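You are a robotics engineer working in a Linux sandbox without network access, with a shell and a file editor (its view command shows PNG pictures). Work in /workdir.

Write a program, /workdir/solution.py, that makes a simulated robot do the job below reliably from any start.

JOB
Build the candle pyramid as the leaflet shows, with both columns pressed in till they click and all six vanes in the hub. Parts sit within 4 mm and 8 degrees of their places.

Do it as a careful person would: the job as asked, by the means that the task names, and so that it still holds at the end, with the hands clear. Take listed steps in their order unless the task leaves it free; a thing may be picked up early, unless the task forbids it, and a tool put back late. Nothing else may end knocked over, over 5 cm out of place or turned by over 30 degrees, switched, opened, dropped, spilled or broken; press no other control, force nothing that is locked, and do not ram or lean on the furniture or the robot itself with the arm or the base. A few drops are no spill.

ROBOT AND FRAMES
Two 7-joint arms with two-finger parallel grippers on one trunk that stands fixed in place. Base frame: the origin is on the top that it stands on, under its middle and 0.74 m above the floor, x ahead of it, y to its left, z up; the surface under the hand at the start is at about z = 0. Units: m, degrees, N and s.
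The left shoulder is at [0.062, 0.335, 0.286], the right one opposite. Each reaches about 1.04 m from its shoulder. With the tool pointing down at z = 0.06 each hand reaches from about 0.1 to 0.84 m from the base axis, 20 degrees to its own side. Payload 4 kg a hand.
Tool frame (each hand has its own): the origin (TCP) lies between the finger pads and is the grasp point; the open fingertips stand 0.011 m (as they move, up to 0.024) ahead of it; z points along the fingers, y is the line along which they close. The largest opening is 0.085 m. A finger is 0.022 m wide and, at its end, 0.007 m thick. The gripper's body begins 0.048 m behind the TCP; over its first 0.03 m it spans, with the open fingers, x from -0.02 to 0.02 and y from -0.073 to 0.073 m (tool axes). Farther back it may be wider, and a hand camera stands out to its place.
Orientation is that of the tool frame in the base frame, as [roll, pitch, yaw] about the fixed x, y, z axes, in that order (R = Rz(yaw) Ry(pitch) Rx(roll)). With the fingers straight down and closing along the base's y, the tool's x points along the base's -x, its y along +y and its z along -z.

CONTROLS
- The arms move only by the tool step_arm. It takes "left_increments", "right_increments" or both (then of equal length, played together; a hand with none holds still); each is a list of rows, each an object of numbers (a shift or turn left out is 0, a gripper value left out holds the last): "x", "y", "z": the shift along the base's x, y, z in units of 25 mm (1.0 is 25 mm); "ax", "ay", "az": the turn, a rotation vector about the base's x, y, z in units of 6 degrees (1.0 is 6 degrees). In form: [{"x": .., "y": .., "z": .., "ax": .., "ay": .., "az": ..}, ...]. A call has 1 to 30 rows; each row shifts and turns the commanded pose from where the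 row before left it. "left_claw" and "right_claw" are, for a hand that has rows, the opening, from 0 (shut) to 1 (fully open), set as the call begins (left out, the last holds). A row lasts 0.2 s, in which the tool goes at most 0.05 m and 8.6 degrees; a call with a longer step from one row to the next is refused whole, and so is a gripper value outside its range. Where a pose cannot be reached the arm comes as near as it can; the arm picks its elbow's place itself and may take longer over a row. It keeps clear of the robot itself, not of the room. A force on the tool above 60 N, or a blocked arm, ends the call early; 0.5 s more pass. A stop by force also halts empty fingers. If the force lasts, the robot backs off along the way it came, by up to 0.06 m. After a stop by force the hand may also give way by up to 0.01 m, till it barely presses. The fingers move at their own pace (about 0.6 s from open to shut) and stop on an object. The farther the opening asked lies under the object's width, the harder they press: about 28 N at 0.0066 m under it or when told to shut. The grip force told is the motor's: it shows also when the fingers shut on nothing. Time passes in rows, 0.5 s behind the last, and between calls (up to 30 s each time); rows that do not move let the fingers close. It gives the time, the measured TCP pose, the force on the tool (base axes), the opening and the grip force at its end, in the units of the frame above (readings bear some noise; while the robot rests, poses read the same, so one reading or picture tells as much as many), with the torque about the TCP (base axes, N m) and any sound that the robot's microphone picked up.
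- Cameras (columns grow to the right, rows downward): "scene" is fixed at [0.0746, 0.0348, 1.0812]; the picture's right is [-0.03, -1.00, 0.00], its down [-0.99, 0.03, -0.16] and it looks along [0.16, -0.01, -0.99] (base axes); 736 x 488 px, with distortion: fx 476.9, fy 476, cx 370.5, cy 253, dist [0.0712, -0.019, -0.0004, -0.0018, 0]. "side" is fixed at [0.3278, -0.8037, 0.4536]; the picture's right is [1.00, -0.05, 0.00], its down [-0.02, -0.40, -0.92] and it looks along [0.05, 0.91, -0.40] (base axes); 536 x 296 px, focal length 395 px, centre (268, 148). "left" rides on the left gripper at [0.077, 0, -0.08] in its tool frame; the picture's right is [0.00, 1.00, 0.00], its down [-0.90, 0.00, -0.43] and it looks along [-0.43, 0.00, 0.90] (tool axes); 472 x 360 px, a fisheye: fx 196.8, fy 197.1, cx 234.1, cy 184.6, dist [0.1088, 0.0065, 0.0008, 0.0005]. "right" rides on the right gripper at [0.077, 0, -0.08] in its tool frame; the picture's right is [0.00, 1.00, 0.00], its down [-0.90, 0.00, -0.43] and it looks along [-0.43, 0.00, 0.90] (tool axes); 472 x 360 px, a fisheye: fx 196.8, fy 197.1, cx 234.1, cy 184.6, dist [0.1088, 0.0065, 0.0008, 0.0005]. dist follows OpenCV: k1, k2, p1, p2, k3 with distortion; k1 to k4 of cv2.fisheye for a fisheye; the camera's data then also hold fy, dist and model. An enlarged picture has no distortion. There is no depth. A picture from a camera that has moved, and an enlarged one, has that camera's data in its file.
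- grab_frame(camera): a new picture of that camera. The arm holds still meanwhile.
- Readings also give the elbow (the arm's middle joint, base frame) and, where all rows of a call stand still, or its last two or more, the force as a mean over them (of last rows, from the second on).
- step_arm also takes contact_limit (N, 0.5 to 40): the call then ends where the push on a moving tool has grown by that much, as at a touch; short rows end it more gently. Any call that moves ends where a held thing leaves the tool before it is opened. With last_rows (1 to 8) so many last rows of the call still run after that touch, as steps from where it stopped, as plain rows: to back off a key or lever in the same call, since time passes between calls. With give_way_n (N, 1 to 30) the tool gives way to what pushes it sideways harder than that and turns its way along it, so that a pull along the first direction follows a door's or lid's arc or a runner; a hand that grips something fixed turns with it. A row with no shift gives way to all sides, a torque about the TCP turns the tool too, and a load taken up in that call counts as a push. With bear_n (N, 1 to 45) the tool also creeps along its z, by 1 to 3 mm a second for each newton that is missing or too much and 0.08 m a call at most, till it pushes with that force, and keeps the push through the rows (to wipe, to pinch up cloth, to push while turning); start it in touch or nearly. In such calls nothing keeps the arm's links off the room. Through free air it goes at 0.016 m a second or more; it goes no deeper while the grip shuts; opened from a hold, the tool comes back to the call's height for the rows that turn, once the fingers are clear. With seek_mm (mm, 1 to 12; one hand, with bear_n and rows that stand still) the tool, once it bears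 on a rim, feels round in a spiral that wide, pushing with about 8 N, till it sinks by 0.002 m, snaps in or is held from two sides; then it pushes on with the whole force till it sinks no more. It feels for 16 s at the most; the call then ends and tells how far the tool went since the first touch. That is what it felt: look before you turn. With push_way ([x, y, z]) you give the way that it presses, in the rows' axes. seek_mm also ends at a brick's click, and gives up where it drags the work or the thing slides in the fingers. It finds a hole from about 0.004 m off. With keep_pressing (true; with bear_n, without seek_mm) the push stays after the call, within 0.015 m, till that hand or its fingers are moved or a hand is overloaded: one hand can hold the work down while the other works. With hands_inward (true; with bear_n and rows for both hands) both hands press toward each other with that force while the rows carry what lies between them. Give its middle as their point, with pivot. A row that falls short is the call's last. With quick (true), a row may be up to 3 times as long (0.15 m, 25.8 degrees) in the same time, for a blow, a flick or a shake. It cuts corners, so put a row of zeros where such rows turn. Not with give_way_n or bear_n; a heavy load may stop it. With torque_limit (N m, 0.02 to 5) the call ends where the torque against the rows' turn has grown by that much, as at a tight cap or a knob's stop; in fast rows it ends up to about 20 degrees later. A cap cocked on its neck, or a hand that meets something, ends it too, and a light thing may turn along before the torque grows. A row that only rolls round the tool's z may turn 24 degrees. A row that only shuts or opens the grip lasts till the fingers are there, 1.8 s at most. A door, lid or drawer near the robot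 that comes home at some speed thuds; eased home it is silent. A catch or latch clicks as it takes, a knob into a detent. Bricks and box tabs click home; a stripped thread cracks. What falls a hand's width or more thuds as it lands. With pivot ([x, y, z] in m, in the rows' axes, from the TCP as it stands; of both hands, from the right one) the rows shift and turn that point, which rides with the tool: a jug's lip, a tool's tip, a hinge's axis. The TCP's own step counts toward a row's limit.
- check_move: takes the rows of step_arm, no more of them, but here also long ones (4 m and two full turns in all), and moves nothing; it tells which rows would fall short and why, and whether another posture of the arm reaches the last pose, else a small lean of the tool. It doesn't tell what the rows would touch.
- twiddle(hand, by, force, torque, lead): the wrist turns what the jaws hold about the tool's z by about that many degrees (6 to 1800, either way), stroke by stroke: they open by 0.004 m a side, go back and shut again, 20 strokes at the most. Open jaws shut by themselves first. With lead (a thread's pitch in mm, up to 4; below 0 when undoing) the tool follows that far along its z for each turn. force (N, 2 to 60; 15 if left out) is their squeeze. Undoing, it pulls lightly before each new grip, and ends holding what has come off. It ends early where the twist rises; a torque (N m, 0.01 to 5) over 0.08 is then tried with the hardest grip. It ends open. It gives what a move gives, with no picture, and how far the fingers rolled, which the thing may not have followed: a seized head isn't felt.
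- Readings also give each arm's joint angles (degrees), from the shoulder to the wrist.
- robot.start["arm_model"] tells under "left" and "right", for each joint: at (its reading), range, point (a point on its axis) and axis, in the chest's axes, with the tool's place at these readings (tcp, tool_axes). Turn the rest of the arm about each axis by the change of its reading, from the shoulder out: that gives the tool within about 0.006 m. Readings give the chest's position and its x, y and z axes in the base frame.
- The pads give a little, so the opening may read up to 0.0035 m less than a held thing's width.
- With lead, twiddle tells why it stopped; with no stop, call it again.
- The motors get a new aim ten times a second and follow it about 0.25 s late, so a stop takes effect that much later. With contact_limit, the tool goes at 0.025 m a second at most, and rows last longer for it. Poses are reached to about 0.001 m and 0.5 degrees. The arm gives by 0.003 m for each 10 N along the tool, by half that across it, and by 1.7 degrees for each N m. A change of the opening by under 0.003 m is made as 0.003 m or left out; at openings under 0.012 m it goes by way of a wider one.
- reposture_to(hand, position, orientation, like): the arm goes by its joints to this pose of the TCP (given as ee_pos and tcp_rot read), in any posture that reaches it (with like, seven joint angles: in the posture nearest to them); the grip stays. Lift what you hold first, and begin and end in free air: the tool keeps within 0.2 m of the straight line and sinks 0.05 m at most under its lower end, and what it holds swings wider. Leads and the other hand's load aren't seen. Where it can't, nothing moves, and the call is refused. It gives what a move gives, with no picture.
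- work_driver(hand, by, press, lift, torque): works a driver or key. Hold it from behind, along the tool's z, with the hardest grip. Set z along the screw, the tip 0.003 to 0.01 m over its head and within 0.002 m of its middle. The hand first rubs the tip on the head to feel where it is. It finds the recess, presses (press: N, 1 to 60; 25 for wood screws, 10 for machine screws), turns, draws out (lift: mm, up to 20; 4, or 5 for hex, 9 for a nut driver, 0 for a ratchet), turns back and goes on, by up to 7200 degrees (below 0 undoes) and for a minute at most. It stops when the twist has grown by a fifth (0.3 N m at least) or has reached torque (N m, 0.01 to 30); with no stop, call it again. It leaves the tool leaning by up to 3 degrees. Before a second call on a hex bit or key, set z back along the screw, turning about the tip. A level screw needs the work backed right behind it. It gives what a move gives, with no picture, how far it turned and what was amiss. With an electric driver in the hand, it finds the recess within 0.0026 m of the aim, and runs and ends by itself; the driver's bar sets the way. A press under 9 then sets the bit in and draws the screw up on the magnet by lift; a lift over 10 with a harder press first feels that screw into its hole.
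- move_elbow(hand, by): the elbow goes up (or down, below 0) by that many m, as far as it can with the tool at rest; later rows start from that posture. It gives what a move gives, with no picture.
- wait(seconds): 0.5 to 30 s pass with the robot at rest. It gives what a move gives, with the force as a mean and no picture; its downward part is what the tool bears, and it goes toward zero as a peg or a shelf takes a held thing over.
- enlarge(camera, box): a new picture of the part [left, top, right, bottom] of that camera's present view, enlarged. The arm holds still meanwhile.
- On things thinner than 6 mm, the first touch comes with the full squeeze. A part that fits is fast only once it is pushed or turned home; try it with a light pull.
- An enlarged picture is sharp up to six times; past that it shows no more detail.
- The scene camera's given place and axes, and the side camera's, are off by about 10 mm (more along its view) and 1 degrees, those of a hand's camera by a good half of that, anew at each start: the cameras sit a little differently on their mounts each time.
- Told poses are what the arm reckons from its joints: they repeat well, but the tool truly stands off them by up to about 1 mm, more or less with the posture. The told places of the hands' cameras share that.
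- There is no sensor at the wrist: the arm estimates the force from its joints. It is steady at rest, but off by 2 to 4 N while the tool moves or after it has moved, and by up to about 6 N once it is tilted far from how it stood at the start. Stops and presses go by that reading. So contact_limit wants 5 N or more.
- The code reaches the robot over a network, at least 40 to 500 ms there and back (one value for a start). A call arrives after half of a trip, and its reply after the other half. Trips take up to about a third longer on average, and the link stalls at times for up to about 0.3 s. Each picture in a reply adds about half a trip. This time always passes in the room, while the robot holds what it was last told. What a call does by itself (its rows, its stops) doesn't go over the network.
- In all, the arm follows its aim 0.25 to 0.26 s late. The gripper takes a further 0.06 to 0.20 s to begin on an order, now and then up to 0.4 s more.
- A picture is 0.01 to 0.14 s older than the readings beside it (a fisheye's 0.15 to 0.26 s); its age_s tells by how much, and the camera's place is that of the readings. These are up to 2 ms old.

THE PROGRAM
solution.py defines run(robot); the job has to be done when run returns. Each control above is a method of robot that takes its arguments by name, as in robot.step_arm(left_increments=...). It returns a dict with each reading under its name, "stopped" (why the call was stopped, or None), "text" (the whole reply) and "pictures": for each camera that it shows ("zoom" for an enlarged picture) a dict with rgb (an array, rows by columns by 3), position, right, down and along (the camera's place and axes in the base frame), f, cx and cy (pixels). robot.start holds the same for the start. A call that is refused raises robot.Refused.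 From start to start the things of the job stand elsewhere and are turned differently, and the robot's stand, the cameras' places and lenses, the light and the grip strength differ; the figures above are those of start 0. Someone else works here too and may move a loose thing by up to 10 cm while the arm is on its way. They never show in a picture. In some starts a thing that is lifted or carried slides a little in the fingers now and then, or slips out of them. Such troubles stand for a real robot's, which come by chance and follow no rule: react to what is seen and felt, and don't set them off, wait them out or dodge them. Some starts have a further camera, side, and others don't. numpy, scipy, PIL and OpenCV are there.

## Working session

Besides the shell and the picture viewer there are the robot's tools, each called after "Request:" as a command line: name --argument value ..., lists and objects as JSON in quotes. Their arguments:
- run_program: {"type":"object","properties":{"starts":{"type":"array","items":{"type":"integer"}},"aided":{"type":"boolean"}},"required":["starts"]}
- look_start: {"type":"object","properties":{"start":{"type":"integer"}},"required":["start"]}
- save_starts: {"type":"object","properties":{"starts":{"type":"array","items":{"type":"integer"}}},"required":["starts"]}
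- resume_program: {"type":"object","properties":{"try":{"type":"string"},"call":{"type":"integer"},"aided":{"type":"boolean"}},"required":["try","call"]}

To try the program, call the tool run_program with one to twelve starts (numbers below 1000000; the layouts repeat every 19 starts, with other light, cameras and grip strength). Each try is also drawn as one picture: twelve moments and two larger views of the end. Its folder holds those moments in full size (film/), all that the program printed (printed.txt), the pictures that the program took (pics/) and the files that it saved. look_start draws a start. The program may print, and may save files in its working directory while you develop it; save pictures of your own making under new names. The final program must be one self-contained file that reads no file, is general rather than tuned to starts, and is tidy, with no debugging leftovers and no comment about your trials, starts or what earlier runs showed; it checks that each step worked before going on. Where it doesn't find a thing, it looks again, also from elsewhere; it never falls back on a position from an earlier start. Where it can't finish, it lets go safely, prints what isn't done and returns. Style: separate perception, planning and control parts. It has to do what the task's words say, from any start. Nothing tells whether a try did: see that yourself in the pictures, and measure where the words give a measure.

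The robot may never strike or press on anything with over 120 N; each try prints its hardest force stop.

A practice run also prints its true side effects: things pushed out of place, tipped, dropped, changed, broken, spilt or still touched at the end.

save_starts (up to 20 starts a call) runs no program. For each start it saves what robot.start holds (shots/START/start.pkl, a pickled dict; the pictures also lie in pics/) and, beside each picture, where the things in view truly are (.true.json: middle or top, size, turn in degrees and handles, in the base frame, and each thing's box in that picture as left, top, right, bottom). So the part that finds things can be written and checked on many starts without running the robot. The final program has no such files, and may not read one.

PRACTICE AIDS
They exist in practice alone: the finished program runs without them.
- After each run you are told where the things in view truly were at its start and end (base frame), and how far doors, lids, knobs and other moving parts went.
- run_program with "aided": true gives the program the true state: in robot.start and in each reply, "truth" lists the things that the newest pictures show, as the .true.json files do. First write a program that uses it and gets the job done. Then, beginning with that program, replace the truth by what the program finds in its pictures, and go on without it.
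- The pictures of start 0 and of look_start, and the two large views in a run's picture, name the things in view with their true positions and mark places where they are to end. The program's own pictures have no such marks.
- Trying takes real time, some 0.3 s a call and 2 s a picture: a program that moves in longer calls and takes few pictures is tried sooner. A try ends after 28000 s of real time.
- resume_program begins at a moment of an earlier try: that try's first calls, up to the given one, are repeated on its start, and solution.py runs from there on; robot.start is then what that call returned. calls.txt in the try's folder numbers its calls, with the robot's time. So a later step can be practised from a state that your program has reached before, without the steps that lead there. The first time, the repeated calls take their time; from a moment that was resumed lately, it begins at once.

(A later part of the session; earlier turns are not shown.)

```bash
cd /workdir && ls -la . src dev && wc -l src/*.py && cat src/a_geometry.py src/b_shapes_core.py
```

```text
.:
total 96
drwxr-xr-x  9 agent agent  4096 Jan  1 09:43 .
drwxr-xr-x 22 root  root   4096 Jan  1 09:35 ..
drwxr-xr-x  2 agent agent  4096 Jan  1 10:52 dev
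drwxr-xr-x  2 agent agent  4096 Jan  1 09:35 pics
drwxr-xr-x 28 agent agent  4096 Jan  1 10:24 runs
drwxr-xr-x 21 agent agent  4096 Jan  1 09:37 shots
-rw-r--r--  1 agent agent 58593 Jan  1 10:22 solution.py
drwxr-xr-x  2 agent agent  4096 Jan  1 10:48 src
drwxr-xr-x  3 agent agent  4096 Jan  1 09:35 start0
drwxr-xr-x  2 agent agent  4096 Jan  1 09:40 view

dev:
total 192
drwxr-xr-x 2 agent agent 4096 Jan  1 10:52 .
drwxr-xr-x 9 agent agent 4096 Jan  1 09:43 ..
-rw-r--r-- 1 agent agent 2957 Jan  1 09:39 base.py
-rw-r--r-- 1 agent agent  264 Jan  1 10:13 build.py
-rw-r--r-- 1 agent agent 1862 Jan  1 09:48 c1.py
-rw-r--r-- 1 agent agent 1008 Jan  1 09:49 c2.py
-rw-r--r-- 1 agent agent 2061 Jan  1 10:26 col.py
-rw-r--r-- 1 agent agent 1125 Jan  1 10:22 devbase.py
-rw-r--r-- 1 agent agent 1502 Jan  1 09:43 e1.py
-rw-r--r-- 1 agent agent 1780 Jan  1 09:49 e2.py
-rw-r--r-- 1 agent agent 3353 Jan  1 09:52 e3.py
-rw-r--r-- 1 agent agent 1816 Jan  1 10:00 e4.py
-rw-r--r-- 1 agent agent 1516 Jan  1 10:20 e5.py
-rw-r--r-- 1 agent agent  331 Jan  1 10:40 ed.py
-rw-r--r-- 1 agent agent 4235 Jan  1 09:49 exp.py
-rw-r--r-- 1 agent agent 2798 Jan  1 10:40 f1.py
-rw-r--r-- 1 agent agent 1166 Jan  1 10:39 f2.py
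-rw-r--r-- 1 agent agent 1857 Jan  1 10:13 fake.py
-rw-r--r-- 1 agent agent 1125 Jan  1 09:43 k0.py
-rw-r--r-- 1 agent agent 1273 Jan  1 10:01 k1.py
-rw-r--r-- 1 agent agent 3268 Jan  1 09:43 kin.py
-rw-r--r-- 1 agent agent 1413 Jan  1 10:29 lg.py
-rw-r--r-- 1 agent agent  177 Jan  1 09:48 load.py
-rw-r--r-- 1 agent agent  620 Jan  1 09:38 mont.py
-rw-r--r-- 1 agent agent 1458 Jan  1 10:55 p1.py
-rw-r--r-- 1 agent agent 1126 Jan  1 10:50 p2.py
-rw-r--r-- 1 agent agent  781 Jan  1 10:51 p3.py
-rw-r--r-- 1 agent agent  447 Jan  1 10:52 p4.py
-rw-r--r-- 1 agent agent  557 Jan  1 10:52 p5.py
-rw-r--r-- 1 agent agent 1426 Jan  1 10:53 p6.py
-rw-r--r-- 1 agent agent  406 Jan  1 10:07 s1.py
-rw-r--r-- 1 agent agent  552 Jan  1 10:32 sh1.py
-rw-r--r-- 1 agent agent  625 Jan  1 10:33 sh2.py
-rw-r--r-- 1 agent agent 2359 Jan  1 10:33 sh3.py
-rw-r--r-- 1 agent agent  727 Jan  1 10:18 t1.py
-rw-r--r-- 1 agent agent 4858 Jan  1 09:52 tools.py
-rw-r--r-- 1 agent agent 4911 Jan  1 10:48 trace.py
-rw-r--r-- 1 agent agent  583 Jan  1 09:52 v1.py
-rw-r--r-- 1 agent agent 1136 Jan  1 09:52 v2.py
-rw-r--r-- 1 agent agent  337 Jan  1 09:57 v3.py
-rw-r--r-- 1 agent agent 1130 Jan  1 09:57 v4.py
-rw-r--r-- 1 agent agent 2753 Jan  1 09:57 v5.py
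-rw-r--r-- 1 agent agent  674 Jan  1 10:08 v6.py
-rw-r--r-- 1 agent agent 2123 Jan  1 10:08 v7.py
-rw-r--r-- 1 agent agent 1583 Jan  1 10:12 w1.py

src:
total 136
drwxr-xr-x 2 agent agent  4096 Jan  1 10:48 .
drwxr-xr-x 9 agent agent  4096 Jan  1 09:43 ..
-rw-r--r-- 1 agent agent  3966 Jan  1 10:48 a_geometry.py
-rw-r--r-- 1 agent agent  7632 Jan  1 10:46 b_shapes_core.py
-rw-r--r-- 1 agent agent  7910 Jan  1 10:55 c_kit.py
-rw-r--r-- 1 agent agent 11659 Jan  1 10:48 d_fit.py
-rw-r--r-- 1 agent agent  4796 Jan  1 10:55 e_room.py
-rw-r--r-- 1 agent agent 17562 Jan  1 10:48 f_find.py
-rw-r--r-- 1 agent agent 14988 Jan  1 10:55 g_motion.py
-rw-r--r-- 1 agent agent 16231 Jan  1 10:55 h_grasp.py
-rw-r--r-- 1 agent agent  6382 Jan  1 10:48 i_control.py
-rw-r--r-- 1 agent agent  4438 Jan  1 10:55 j_mover.py
-rw-r--r-- 1 agent agent  7839 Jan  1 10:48 k_scout.py
-rw-r--r-- 1 agent agent  7285 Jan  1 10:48 l_fitter.py
-rw-r--r-- 1 agent agent  1614 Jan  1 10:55 m_job.py
   138 src/a_geometry.py
   154 src/b_shapes_core.py
   145 src/c_kit.py
   220 src/d_fit.py
   108 src/e_room.py
   292 src/f_find.py
   263 src/g_motion.py
   344 src/h_grasp.py
   123 src/i_control.py
    83 src/j_mover.py
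   133 src/k_scout.py
   153 src/l_fitter.py
    43 src/m_job.py
  2199 total
"""Builds the candle pyramid of the leaflet with a two-armed robot.

The file has these parts, in this order: geometry, the shapes of the kit, perception, planning, control, the job.
Lengths are in metres and angles in degrees, unless a name or a docstring says otherwise.
"""
import collections
import functools
import itertools
import math
from dataclasses import dataclass, replace

import cv2
import numpy as np
from scipy import ndimage
from scipy.spatial import ConvexHull, cKDTree
from scipy.spatial.transform import Rotation

# ======================================================================================================================
# Geometry
# ======================================================================================================================

MM = 0.001
X, Y, Z = np.eye(3)
HANDS = ("left", "right")


def unit(v):
    v = np.asarray(v, float)
    return v / np.maximum(np.linalg.norm(v, axis=-1, keepdims=True), 1e-12)


def norm(v):
    return np.linalg.norm(v, axis=-1)


def wrap(angle, period=360.0):
    return (angle + period / 2) % period - period / 2


def heading(v):
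    return math.degrees(math.atan2(v[1], v[0]))


def angle_between(a, b):
    return math.degrees(math.acos(np.clip(unit(a) @ unit(b), -1, 1)))


def turn(axis, angle):
    """The rotation matrix about an axis."""
    x, y, z = unit(axis)
    c, s = math.cos(math.radians(angle)), math.sin(math.radians(angle))
    k = np.array([[0, -z, y], [z, 0, -x], [-y, x, 0]])
    return np.eye(3) + s * k + (1 - c) * k @ k


def turn_onto(a, b):
    """The least rotation that takes direction a to direction b."""
    axis = np.cross(a, b)
    if norm(axis) < 1e-9:
        axis = np.cross(a, X if abs(unit(a)[0]) < 0.9 else Y)
    return turn(axis, angle_between(a, b))


def rotation_vector(rot):
    return Rotation.from_matrix(rot).as_rotvec(degrees=True)


def pose(place=(0, 0, 0), rot=None):
    out = np.eye(4)
    out[:3, 3] = place
    if rot is not None:
        out[:3, :3] = rot
    return out


def spin(angle):
    """The pose that turns about z."""
    return pose(rot=turn(Z, angle))


def inverse(t):
    return pose(-t[:3, :3].T @ t[:3, 3], t[:3, :3].T)


def carry(t, points):
    """Points given in frame t, in the frame that t is given in."""
    return np.asarray(points) @ t[:3, :3].T + t[:3, 3]


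def shifted(t, by):
    return pose(t[:3, 3] + by, t[:3, :3])


def nudged(t, step):
    """A pose moved by (shift in metres, rotation vector in radians) in its own axes."""
    return t @ pose(step[:3], Rotation.from_rotvec(step[3:]).as_matrix())


def difference(a, b):
    """The step with which nudged takes pose a to pose b."""
    d = inverse(a) @ b
    return np.concatenate([d[:3, 3], Rotation.from_matrix(d[:3, :3]).as_rotvec()])


def between(a, b, share):
    rot = Rotation.from_rotvec(share * Rotation.from_matrix(b[:3, :3] @ a[:3, :3].T).as_rotvec()).as_matrix()
    return pose(a[:3, 3] + share * (b[:3, 3] - a[:3, 3]), rot @ a[:3, :3])


def lean(t):
    """How far a pose's z is off the vertical."""
    return angle_between(t[:3, 2], Z)


def ring(radius, count, phase=0.0, z=0.0):
    a = np.radians(phase + 360.0 * np.arange(count) / count)
    return np.stack([radius * np.cos(a), radius * np.sin(a), np.full(count, z)], 1)


def thinned(points, spacing):
    """The first of the points in each cube of a grid."""
    return points[np.sort(np.unique(np.floor(points / spacing).astype(int), axis=0, return_index=True)[1])]


def raised(t, height):
    """A pose lifted to a height, if it is lower."""
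    return shifted(t, max(0.0, height - t[2, 3]) * Z)


def line(a, b, step=0.015, twist=5.0):
    """Poses along the straight way from a to b, without a."""
    d = difference(a, b)
    count = max(1, math.ceil(norm(d[:3]) / step), math.ceil(math.degrees(norm(d[3:])) / twist))
    return [between(a, b, (k + 1) / count) for k in range(count)]


def other_hand(hand):
    return HANDS[1 - HANDS.index(hand)]


# ======================================================================================================================
# Shapes: things are unions of convex solids, with holes marked on their faces
# ======================================================================================================================

OUTLINE, CREASE, RIM = 0, 1, 2


def near_rays(eye, points, centre, radius):
    """Which of the rays from an eye to some points meet a ball."""
    rays = points - eye
    share = np.clip(rays @ (centre - eye) / (rays * rays).sum(1), 0, 1)
    return np.flatnonzero(norm(eye + share[:, None] * rays - centre) < radius)


class Solid:
    """The convex hull of some points."""

    def __init__(self, points, colour):
        self.colour = colour
        self.hull = ConvexHull(points)
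        self.corners = self.hull.points[self.hull.vertices]
        self.planes = self.hull.equations[np.unique(self.hull.equations.round(5), axis=0, return_index=True)[1]]
        self.middle = (self.corners.min(0) + self.corners.max(0)) / 2
        self.radius = norm(self.corners - self.middle).max()

    def edges(self):
        """Both ends of each edge, and the normals of the faces that meet there."""
        hull = self.hull
        face, corner = np.nonzero(hull.neighbors > np.arange(len(hull.neighbors))[:, None])
        one, other = hull.equations[face, :3], hull.equations[hull.neighbors[face, corner], :3]
        ends = [hull.points[hull.simplices[face, (corner + k) % 3]] for k in (1, 2)]
        real = (one * other).sum(1) < 0.9999
        return ends[0][real], ends[1][real], one[real], other[real]

    def hides(self, eye, points, margin):
        """Which points lie behind this solid, grown by the margin."""
        near = near_rays(eye, points, self.middle, self.radius + abs(margin))
        hidden = np.zeros(len(points), bool)
        if len(near):
            start = self.planes[:, :3] @ eye + self.planes[:, 3] - margin
            rate = (points[near] - eye) @ self.planes[:, :3].T
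            cross = -start / np.where(np.abs(rate) < 1e-12, 1e-12, rate)
            enter = np.where(rate < 0, cross, 0).max(1)
            hidden[near] = enter < np.where(rate >= 0, cross, 1).min(1)
        return hidden


def turned(profile, colour, at=(0, 0), sides=36):
    """A solid turned about z from a convex profile of (radius, height) in millimetres."""
    points = np.vstack([ring(r, sides, z=z) for r, z in profile])
    return Solid((points + [at[0], at[1], 0]) * MM, colour)


def rounded(radius, middle, low, high, count=9, stretch=1.0):
    """The profile of a ball between two latitudes."""
    return [(radius * math.cos(a), middle + stretch * radius * math.sin(a))
            for a in np.radians(np.linspace(low, high, count))]


def prism(outline, low, high, colour, frame=np.eye(4)):
    """A solid from a convex outline in x and y and two heights, in millimetres."""
    points = [(x, y, z) for x, y in outline for z in (low, high)]
    return Solid(carry(frame, np.array(points) * MM), colour)


def oblong(length, width, corner=0.0):
    """The outline of a rectangle with round corners."""
    return [(math.copysign(length / 2 - corner, x) + corner * x, math.copysign(width / 2 - corner, y) + corner * y)
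            for x, y, _ in ring(1, 24, 7.5)]


def block(xs, ys, zs, colour="dark"):
    return prism(list(itertools.product(xs, ys)), *zs, colour)


def round_hole(x, y, z, width, way=1):
    """A hole's rim in millimetres, and whether it opens along z or against it."""
    return (ring(width / 2, 24, z=z) + [x, y, 0]) * MM, way


def square_hole(x, y, z, width, yaw=0.0):
    return (ring(width / math.sqrt(2), 4, 45 + yaw, z) + [x, y, 0]) * MM, 1


class Shape:
    """A rigid thing, with points along all edges that a camera may see."""

    def __init__(self, name, solids, holes=(), spacing=0.7 * MM):
        self.name, self.solids, self.holes = name, solids, holes
        self.corners = np.vstack([solid.corners for solid in solids])
        self.middle = (self.corners.min(0) + self.corners.max(0)) / 2
        self.radius = norm(self.corners - self.middle).max()
        lines = []
        for index, solid in enumerate(solids):
            a, b, one, other = solid.edges()
            lines.append((a, b, one, other, one + other, np.full(len(a), index)))
        for rim, way in holes:
            face, following = np.tile(way * Z, (len(rim), 1)), np.roll(rim, 1, 0)
            lines.append((rim, following, face, face, (rim + following) / 2 - rim.mean(0), np.full(len(rim), -1)))
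        a, b, one, other, outward, owner = (np.concatenate(column) for column in zip(*lines))
        counts = np.ceil(norm(b - a) / spacing).astype(int)
        line = np.repeat(np.arange(len(a)), counts)
        share = (np.arange(len(line)) - np.repeat(np.cumsum(counts) - counts, counts) + 0.5) / counts[line]
        self.points = a[line] + share[:, None] * (b - a)[line]
        self.tangents, self.outward, self.owner = unit(b - a)[line], unit(outward)[line], owner[line]
        self.faces = one[line], other[line]
        self.sharp = ((one * other).sum(1) < math.cos(math.radians(50)))[line]

    def candidates(self, eye):
        """The edge points that face an eye, and their kinds."""
        rays = eye - self.points
        one, other = ((face * rays).sum(1) > 0 for face in self.faces)
        kinds = np.where(self.owner < 0, RIM, np.where(one != other, OUTLINE, CREASE))
        index = np.flatnonzero((one != other) | (one & other & (self.sharp | (self.owner < 0))))
        return index, kinds[index]

    def hides(self, eye, points, margin):
        hidden = np.zeros(len(points), bool)
        if len(near_rays(eye, points, self.middle, self.radius + abs(margin))):
            for solid in self.solids:
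                hidden |= solid.hides(eye, points, margin)
        return hidden

    def holds(self, points, margin):
        """Which points lie inside the shape, grown by the margin."""
        return np.any([(points @ s.planes[:, :3].T + s.planes[:, 3]).max(1) < margin for s in self.solids], 0)

    def visible(self, where, eye, blockers, centre, radius):
        """The share of the edges near a centre that face an eye and are in its plain view."""
        back = inverse(where)
        points = self.points[self.candidates(carry(back, eye))[0]]
        points = points[norm(points - carry(back, centre)) < radius]
        points = points[::max(1, len(points) // 80)]
        points = carry(where, points[~self.hides(carry(back, eye), points, -0.04 * MM)])
        hidden = np.zeros(len(points), bool)
        for other, place in blockers:
            if len(near_rays(eye, centre[None], carry(place, other.middle), other.radius + radius)):
                back = inverse(place)
                hidden |= other.hides(carry(back, eye), carry(back, points), 0.7 * MM)
        return (~hidden).sum() / max(len(points), 1)

    def skin(self):
        """Points all over the surface, a few millimetres apart."""
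        spacing, chance = max(2 * MM, self.radius / 40), np.random.default_rng(0)
        found = [self.corners, self.points]
        for solid in self.solids:
            triangles = solid.hull.points[solid.hull.simplices]
            areas = norm(np.cross(triangles[:, 1] - triangles[:, 0], triangles[:, 2] - triangles[:, 0])) / 2
            drawn = chance.choice(len(areas), int(3 * areas.sum() / spacing ** 2), p=areas / areas.sum())
            found.append(np.einsum("nk,nkd->nd", chance.dirichlet([1, 1, 1], len(drawn)), triangles[drawn]))
        return thinned(np.vstack(found), spacing)
```

```bash
cd /workdir && cat src/c_kit.py src/d_fit.py
```

```text
# ======================================================================================================================
# Shapes of the kit and of the gripper, in millimetres. A part's z is its axis in the pyramid.
# ======================================================================================================================

BASE_TOP, COLUMN_REACH, CUPS = 16.0, 64.0, list(itertools.product((45.0, -45.0), (53.6, -53.6)))
COLUMN_HEAD, COLUMN_TOP, COLUMN_PEG = 126.5, 146.5, 10.0
DISC_TOP, DISC_REACH, SHAFT_TOP, FIGURE_PEG = 29.0, 25.0, 190.0, 7.0
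BAR_TOP, HUB_TOP, HUB_REACH, VANE_PEG = 10.0, 22.0, 18.0, 12.5
BEARING_TOP, BEARING_DEPTH, CUP_TOP, CUP_DEPTH, KNOB_DEPTH, HUB_DEPTH = 22.0, 18.0, 29.0, 12.0, 10.0, 16.0


def pin(width, low, high, colour, chamfer=0.7):
    r = width / 2
    return turned([(r - chamfer, low), (r, low + chamfer), (r, high - chamfer), (r - chamfer, high)], colour, sides=24)


def base_shape():
    solids = [turned([(89.8, 0), (89.8, BASE_TOP)], "wood", sides=72), turned([(10, BASE_TOP), (10, BEARING_TOP)], "brass")]
    holes = [round_hole(0, 0, BEARING_TOP, 9.2)] + [round_hole(side * COLUMN_REACH, 0, BASE_TOP, 8.6) for side in (1, -1)]
    for at in CUPS:
        solids += [turned([(15, BASE_TOP), (15, 18)], "brass", at), turned([(10, 18), (10, CUP_TOP)], "brass", at)]
        holes.append(round_hole(*at, CUP_TOP, 15.6))
    return Shape("base", solids, holes)


def column_shape():
    beads = [turned(rounded(9.2, z, -45, 45, 7, 0.95), "red") for z in (31.0, 96.0)]
    return Shape("column", [pin(8, -COLUMN_PEG, 1, "wood"), turned([(9, 0), (9, 15), (6.4, 21)], "wood"),
                            turned([(6.4, 20), (6.4, 107)], "wood"), *beads,
                            turned([(6.4, 105), (9, 111), (9, COLUMN_HEAD)], "wood"),
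                            pin(6, COLUMN_HEAD - 1, COLUMN_TOP, "wood", 1.0)])


def turntable_shape():
    solids = [pin(6, 0, SHAFT_TOP, "steel"), turned([(38, 21), (38, DISC_TOP)], "white", sides=48),
              turned([(3.5, 86), (7, 90), (7, 109.5), (3.5, 113.5)], "wood")]
    return Shape("turntable", solids, [round_hole(x, y, DISC_TOP, 6.6) for x, y, _ in ring(DISC_REACH, 3)])


def tree_shape():
    tiers = [[(10.6, 16.2), (10.6, 18.1), (5.3, 26.4)], [(8.5, 26.4), (8.5, 28.3), (4.3, 36.5)],
             [(6.4, 36.5), (6.4, 38.5), (1.1, 53.3)]]
    return Shape("tree", [pin(6, 0, 8, "wood"), turned([(7.4, FIGURE_PEG), (7.4, 16.2)], "bark"),
                          *(turned(tier, "green") for tier in tiers)])


def toadstool_shape():
    return Shape("toadstool", [pin(6, 0, 8, "wood"), turned([(7.4, FIGURE_PEG), (5.8, 27)], "white"),
                               turned([(10.6, 27)] + rounded(10.6, 27.4, 0, 80, 7, 0.73), "red")])


def vane_shape():
    blade = [(x, side * width) for x, width in ((24.4, 7.1), (80.6, 20.1), (88.7, 12.1)) for side in (1, -1)]
    return Shape("vane", [block((-3.9, 30), (-3.95, 3.95), (0, 9.2), "wood"),
                          block((-3.8, 3.8), (-3.8, 3.8), (-VANE_PEG, 0), "wood"),
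                          prism(blade, -1.6, 0, "wood", pose([0, 0, 4.9 * MM], turn(X, 30)))])


SHAPES = {shape.name: shape for shape in (
    base_shape(), column_shape(), turntable_shape(), tree_shape(), toadstool_shape(), vane_shape(),
    Shape("candle", [turned([(5.8, 0), (7, 1.3), (7, 55.5), (1.5, 60.3)], "red")]),
    Shape("bar", [prism(oblong(152, 23.6, 8), 0, BAR_TOP, "wood")],
          [round_hole(x, 0, z, width, way) for x, width in ((-COLUMN_REACH, 6.9), (0, 7.5), (COLUMN_REACH, 6.9))
           for z, way in ((BAR_TOP, 1), (0, -1))]),
    Shape("knob", [turned(rounded(9.4, 7.6, -54, 85, 13), "red")], [round_hole(0, 0, 0, 7.5, -1)]),
    Shape("hub", [turned([(27.9, 0), (27.9, HUB_TOP)], "red", sides=48)],
          [square_hole(x, y, HUB_TOP, 8.8, 60 * k) for k, (x, y, _) in enumerate(ring(HUB_REACH, 6))]
          + [round_hole(0, 0, 0, 7.5, -1)]),
    Shape("holder", [prism(oblong(190, 215, 4), 0, 18, "brown")]),
    Shape("rack", [prism(oblong(200, 70, 4), 0, 21, "brown")],
          [square_hole(x, y, 21, 9.5) for x in (-70, 0, 70) for y in (-20, 20)]))}

KIT = {"base": 1, "holder": 1, "rack": 1, "turntable": 1, "hub": 1, "bar": 1, "column": 2, "vane": 6, "candle": 4,
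       "tree": 2, "toadstool": 1, "knob": 2}
HOLE_PERIODS = {"base": 180, "turntable": 120, "hub": 60}
OUTLINE_PERIODS = {"holder": 180, "rack": 180, "bar": 180, "vane": 360}
RESTS = {"base": [(0, 0)], "holder": [(0, 0)], "rack": [(0, 0)], "turntable": [(0, 0), (0, 31), (0, 103)],
         "hub": [(0, 0), (0, 180), (0, 90)], "bar": [(0, 0), (90, 0)], "column": [(0, 0), (0, 90)],
         "vane": [(-34, 9), (0, 0), (89, 0), (-89, 0), (150, 0)], "candle": [(0, 0), (0, 90)],
         "tree": [(0, 0), (0, 99), (0, 72)], "toadstool": [(0, 0), (0, 81), (0, 180)], "knob": [(0, 0), (0, 180)]}


def resting(kind, roll, pitch, level=0.0):
    """The pose of a part that rests at some level, with its middle over the origin."""
    rot, shape = turn(Y, pitch) @ turn(X, roll), SHAPES[kind]
    return pose([*-(rot @ shape.middle)[:2], level - (shape.corners @ rot[2]).min()], rot)


BALL = Shape("ball", [turned(rounded(65, 0, -75, 75, 5), "white", sides=10)], spacing=0.05)
PILLAR = Shape("pillar", [turned([(53, 0), (53, 290)], "white", sides=12)], spacing=0.05)
MAST = Shape("mast", [turned([(50, 0), (50, 54), (36, 89)], "dark", sides=16), block((-110, 73), (-26, 26), (89, 107)),
                      Solid(np.vstack([ring(17, 8) + [x, 0, z] for x, z in ((-3, 107), (-125, 600))]) * MM, "dark")],
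             spacing=0.004)
WIDEST = 0.085
MOUNT = pose([0.077, 0, -0.08], turn(Y, -25.5) @ turn(Z, 90))
FISHEYE = {"focal": np.array([196.8, 197.1]), "centre": np.array([234.1, 184.6]), "size": np.array([472, 360])}


def fisheye_pixels(seen):
    """Where points of a hand camera's frame lie in its plain picture."""
    angle = np.arctan2(norm(seen[..., :2]), seen[..., 2])[..., None]
    return FISHEYE["centre"] + FISHEYE["focal"] * unit(seen[..., :2]) * (angle + 0.1088 * angle ** 3 + 0.0065 * angle ** 5)


def fingertip(opening):
    """How far the fingertips stand ahead of the TCP."""
    return math.sqrt(0.057 ** 2 - (opening / 2 - 0.0056) ** 2) - 0.0326


def gripper_blocks(opening):
    """The hand as rows of (x from, x to, y from, y to, z from, z to, rounding), mirrored in y; the camera is last."""
    half, tip = opening / 2 / MM, fingertip(opening) / MM
    return np.array([(-8, 8, half, half + 7, tip - 38, tip, 0),
                     (-11, 11, half, half + 7, tip - 38, tip - 3.2, 0),
                     (-7, 7, half, half + 13.5, tip - 38, tip - 6, 0),
                     (-20, 20, half, half + 33, tip - 55, tip - 37, 0),
                     (-20, 20, min(half, 10), 62 + 0.3 * half, -100, tip - 53, 0),
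                     (-22, 22, 0, 45, -100, -48, 0),
                     (0, 0, 0, 0, -132, -90, 40),
                     (0, 0, 0, 0, -260, -132, 47),
                     (-55, -30, 0, 18, -123, -83, 0),
                     (30, 81, 0, 46, -173, -131, 0),
                     (30, 99, 0, 22, -125, -80, 0)]) * MM


@functools.lru_cache(maxsize=None)
def _gripper_shape(millimetres, with_camera):
    solids = []
    for x0, x1, y0, y1, z0, z1, rounding in gripper_blocks(millimetres * MM)[:None if with_camera else -1] / MM:
        if rounding:
            solids.append(turned([(rounding, z0), (rounding, z1)], "dark", sides=12))
        else:
            solids += [block((x0, x1), (side * y0, side * y1), (z0, z1)) for side in (1, -1)]
    return Shape("gripper", solids, spacing=5 * MM)


def gripper_shape(opening, with_camera=True):
    return _gripper_shape(round(opening / MM), with_camera)


def hand_turn(side, tilt=0.0):
    """The tool pointing down with its camera toward a heading; a tilt leans the hand over to the camera's side."""
    return turn(Z, side) @ turn(Y, tilt) @ np.diag([1.0, -1.0, -1.0])


# ======================================================================================================================
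# Perception 1: fitting shapes to the edges in pictures
# ======================================================================================================================

class Unknown:
    """A pose to be estimated. Its doubt is given as shifts in mm and turns in degrees, in its parent's axes."""

    def __init__(self, value, shift, twist):
        self.value, self.prior = value.copy(), value.copy()
        doubt = np.concatenate([np.broadcast_to(shift, 3) * MM, np.radians(np.broadcast_to(twist, 3))])
        self.weight = np.kron(np.eye(2), value[:3, :3]) / doubt[:, None]
        self.spread = np.linalg.inv(self.weight.T @ self.weight)


def through(chain):
    """The product of a chain of poses and unknowns."""
    out = np.eye(4)
    for link in chain:
        out = out @ (link.value if isinstance(link, Unknown) else link)
    return out


class Picture:
    """A picture without distortion; its chain takes points of the base frame into the camera's frame.

    The chain's first link is the camera's wobble. The cover is the robot's own parts, as (shape, pose).
    """

    GRAIN = 100

    def __init__(self, data, chain, hand, cover=()):
        self.chain, self.hand, self.cover = chain, hand, list(cover)
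        self.focal, self.centre = data["f"], np.array([data["cx"], data["cy"]])
        self.size = np.array(data["rgb"].shape[1::-1])
        self.smooth = cv2.GaussianBlur(data["rgb"].astype(np.int16) * self.GRAIN, (0, 0), 0.9)

    @property
    def wobble(self):
        return self.chain[0]

    @property
    def camera(self):
        return inverse(through(self.chain))

    def pixels(self, seen):
        """Where points of the camera's frame lie in the picture."""
        return self.focal * seen[..., :2] / np.maximum(seen[..., 2:], 1e-3) + self.centre

    def project(self, points):
        return self.pixels(carry(through(self.chain), points))

    def shows(self, pixels, border=3):
        return ((pixels > border) & (pixels < self.size - 1 - border)).all(-1)

    def sample(self, pixels, image=None):
        grid = pixels.astype(np.float32)
        return cv2.remap(self.smooth if image is None else image, grid[..., 0], grid[..., 1], cv2.INTER_LINEAR,
                         borderMode=cv2.BORDER_REPLICATE) / np.float32(self.GRAIN)

    def flow(self):
        """Each pixel's edge as its doubled angle's cosine and sine, faded where it is weak, and its brightening."""
        image = cv2.GaussianBlur(self.smooth / np.float32(self.GRAIN), (0, 0), 0.9)
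        gx, gy = (cv2.Sobel(image, cv2.CV_32F, *d) / 8 for d in ((1, 0), (0, 1)))
        xx, yy, xy = (gx * gx).sum(2), (gy * gy).sum(2), (gx * gy).sum(2)
        fade = 1 / (xx + yy + 6 * np.median(xx + yy) + 6)
        root = np.sqrt(fade / 3)
        flow = np.dstack([(xx - yy) * fade, 2 * xy * fade, gx.sum(2) * root, gy.sum(2) * root])
        return (flow * self.GRAIN).round().astype(np.int8)

    def covered(self):
        """A mask of what the robot's own parts hide."""
        mask = np.zeros(self.size[::-1], np.uint8)
        for shape, where in self.cover:
            for solid in shape.solids:
                seen = carry(through(self.chain) @ where, solid.corners)
                if (seen[:, 2] > 0.01).sum() > 2:
                    cv2.fillConvexPoly(mask, cv2.convexHull(self.pixels(seen[seen[:, 2] > 0.01]).astype(np.int32)), 1)
        return cv2.dilate(mask, np.ones((9, 9), np.uint8)) > 0


class Sighting:
    """A shape in a picture. The chain places it in the base frame; blockers are (shape, pose) that may hide it."""

    def __init__(self, picture, shape, chain, blockers=()):
        self.picture, self.shape, self.chain = picture, shape, picture.chain + list(chain)
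        eye, middle = picture.camera[:3, 3], carry(through(chain), shape.middle)[None]
        self.blockers = [(other, where) for other, where in [*picture.cover, *blockers] if len(
            near_rays(eye, middle, carry(where, other.middle), other.radius + shape.radius + 0.02))]
        self.offset = np.zeros(2)
        self.points = self.normals = self.targets = np.zeros((0, 3))
        self.support = 0.0

    def trace(self, spacing=4.0):
        """Chooses the edge points that the picture should show."""
        shape, picture, to_camera = self.shape, self.picture, through(self.chain)
        eye = inverse(to_camera)[:3, 3]
        index, kinds = shape.candidates(eye)
        seen = carry(to_camera, shape.points[index])
        pixels = picture.pixels(seen)
        keep = np.flatnonzero(picture.shows(pixels + self.offset) & (seen[:, 2] > 0.02))
        cells = (pixels[keep] // spacing).astype(int) @ [1, 4096] * 64 + shape.owner[index[keep]]
        keep = keep[np.unique(cells, return_index=True)[1]]
        keep = keep[~shape.hides(eye, shape.points[index[keep]], -0.04 * MM)]
        camera = picture.camera
        for other, where in self.blockers:
            to_other = inverse(where) @ camera
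            keep = keep[~other.hides(to_other[:3, 3], carry(to_other, seen[keep]), 0.7 * MM)]
        self.index, self.kinds, self.pixels = index[keep], kinds[keep], pixels[keep]
        self.points = shape.points[self.index]
        along, outward = (picture.pixels(carry(to_camera, self.points + 1e-4 * way[self.index])) - self.pixels
                          for way in (shape.tangents, shape.outward))
        normals = unit(along[:, ::-1] * [1, -1])
        self.normals = normals * np.where((normals * outward).sum(1) < 0, -1, 1)[:, None]
        self.depth = np.median(seen[keep, 2]) if len(keep) else 1.0
        return len(keep)

    def agreement(self, shifts):
        """For each shift in pixels, how well the picture's edges lie along the shape's, from 0 to 1."""
        step = max(1, len(self.points) // 160)
        pixels, (nx, ny), kinds = self.pixels[::step], self.normals[::step].T, self.kinds[::step]
        flow = self.picture.sample(pixels[None] + shifts[:, None], self.picture.flow.astype(np.int16))
        along = np.maximum(flow[..., 0] * (nx * nx - ny * ny) + flow[..., 1] * 2 * nx * ny, 0) ** 2
        along *= (kinds != RIM) | (flow[..., 2] * nx + flow[..., 3] * ny > 0)
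        weights = np.where(kinds == CREASE, 0.4, 1.0)
        return along @ weights / weights.sum()

    def slide(self, reach):
        """Finds the shift in the picture, of up to reach in metres, at which the edges agree best."""
        self.offset = np.zeros(2)
        if self.trace() < 12:
            return 0.0
        radius = min(reach * self.picture.focal / self.depth, 150)
        steps = np.arange(-(radius // 2.5), radius // 2.5 + 1) * 2.5
        shifts = np.stack(np.meshgrid(steps, steps), -1).reshape(-1, 2)
        shifts = shifts[norm(shifts) <= radius + 1]
        scores = self.agreement(shifts) * (1 - 0.15 * (norm(shifts) / max(radius, 1)) ** 2)
        self.offset = shifts[scores.argmax()]
        return scores.max()

    def match(self, reach):
        """Looks along each edge point's normal, reach pixels either way, for the picture's edge."""
        if self.trace() < 12:
            self.points, self.support = self.points[:0], 0.0
            return
        steps = np.arange(-reach - 1, reach + 1.01, 0.5)
        starts, tangents = self.pixels + self.offset, self.normals[:, ::-1] * [1, -1]
        lines = starts[:, None] + steps[None, :, None] * self.normals[:, None]
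        colours = sum(self.picture.sample(lines + k * tangents[:, None]) for k in (-1.5, 0, 1.5)) / 3
        change = colours[:, 2:] - colours[:, :-2]
        strength = norm(change) * ((self.kinds != RIM)[:, None] | (change.sum(2) > 0))
        peaks = (strength[:, 1:-1] >= strength[:, :-2]) & (strength[:, 1:-1] > strength[:, 2:])
        merit = peaks * np.sqrt(strength[:, 1:-1]) * np.exp(-0.5 * (steps[2:-2] / (0.7 * reach)) ** 2)
        best, rows = merit.argmax(1) + 1, np.arange(len(starts))
        before, top, after = (strength[rows, best + k] for k in (-1, 0, 1))
        found = steps[best + 1] + 0.25 * (after - before) / np.maximum(2 * top - before - after, 1e-6)
        self.weights = (merit.max(1) > 0) * top ** 4 / (top ** 4 + 7.0 ** 4) * np.where(self.kinds == CREASE, 0.5, 1)
        self.targets = starts + np.clip(found, -reach, reach)[:, None] * self.normals
        self.offset = np.zeros(2)

    def errors(self):
        """How far each edge point is off its match, in pixels, and the derivatives by each unknown of the chain."""
        seen = carry(through(self.chain), self.points)
        errors = ((self.picture.pixels(seen) - self.targets) * self.normals).sum(1)
        flat = (self.normals * seen[:, :2]).sum(1) / seen[:, 2]
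        slope = np.column_stack([self.normals, -flat]) * self.picture.focal / seen[:, 2:]
        derivatives = []
        for k, link in enumerate(self.chain):
            if isinstance(link, Unknown):
                local = slope @ through(self.chain[:k + 1])[:3, :3]
                arms = carry(through(self.chain[k + 1:]), self.points)
                derivatives.append((link, np.hstack([local, np.cross(arms, local)])))
        return errors, derivatives


def fit(sightings, unknowns, reach=0.0, rounds=(7, 5, 3.5, 2.5, 2.5)):
    """Moves the unknowns till the shapes lie on the pictures' edges, from up to reach off; gives the mean support."""
    columns = {id(unknown): slice(6 * k, 6 * k + 6) for k, unknown in enumerate(unknowns)}
    if reach:
        for sighting in sightings:
            sighting.slide(reach)
    for pixels in rounds:
        for sighting in sightings:
            sighting.match(pixels)
        for scale in (None, 0.4 * pixels, 0.3 * pixels, 0.3 * pixels):
            normal, pull = np.zeros((6 * len(unknowns),) * 2), np.zeros(6 * len(unknowns))
            for unknown in unknowns:
                at, information = columns[id(unknown)], unknown.weight.T @ unknown.weight
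                normal[at, at] += information
                pull[at] += information @ difference(unknown.prior, unknown.value)
            for sighting in (s for s in sightings if len(s.points)):
                errors, derivatives = sighting.errors()
                if scale is None and pixels != rounds[0]:
                    scale = 0.4 * pixels
                weights = sighting.weights / (1 + (errors / (scale or 1e3)) ** 2) ** 2
                weights = weights * 50 / (len(errors) + 50) / (0.22 * pixels) ** 2
                jacobian = np.zeros((len(errors), len(pull)))
                for unknown, derivative in derivatives:
                    if id(unknown) in columns:
                        jacobian[:, columns[id(unknown)]] += derivative
                normal += jacobian.T @ (weights[:, None] * jacobian)
                pull += jacobian.T @ (weights * errors)
            spread = np.linalg.inv(normal)
            step = -spread @ pull
            for unknown in unknowns:
                at = columns[id(unknown)]
                unknown.value, unknown.spread = nudged(unknown.value, step[at]), spread[at, at]
    for sighting in (s for s in sightings if len(s.points)):
        close = np.abs(sighting.errors()[0]) < 1.2
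        worth = np.where(sighting.kinds == CREASE, 0.5, 1)
        sighting.support = float(sighting.weights @ close / worth.sum())
    return support_of(sightings)


def support_of(sightings):
    """The share of the edges in view on which the pictures had an edge at the last fit."""
    counts = np.array([len(s.points) for s in sightings])
    return float(counts @ [s.support for s in sightings] / max(counts.sum(), 1))
```

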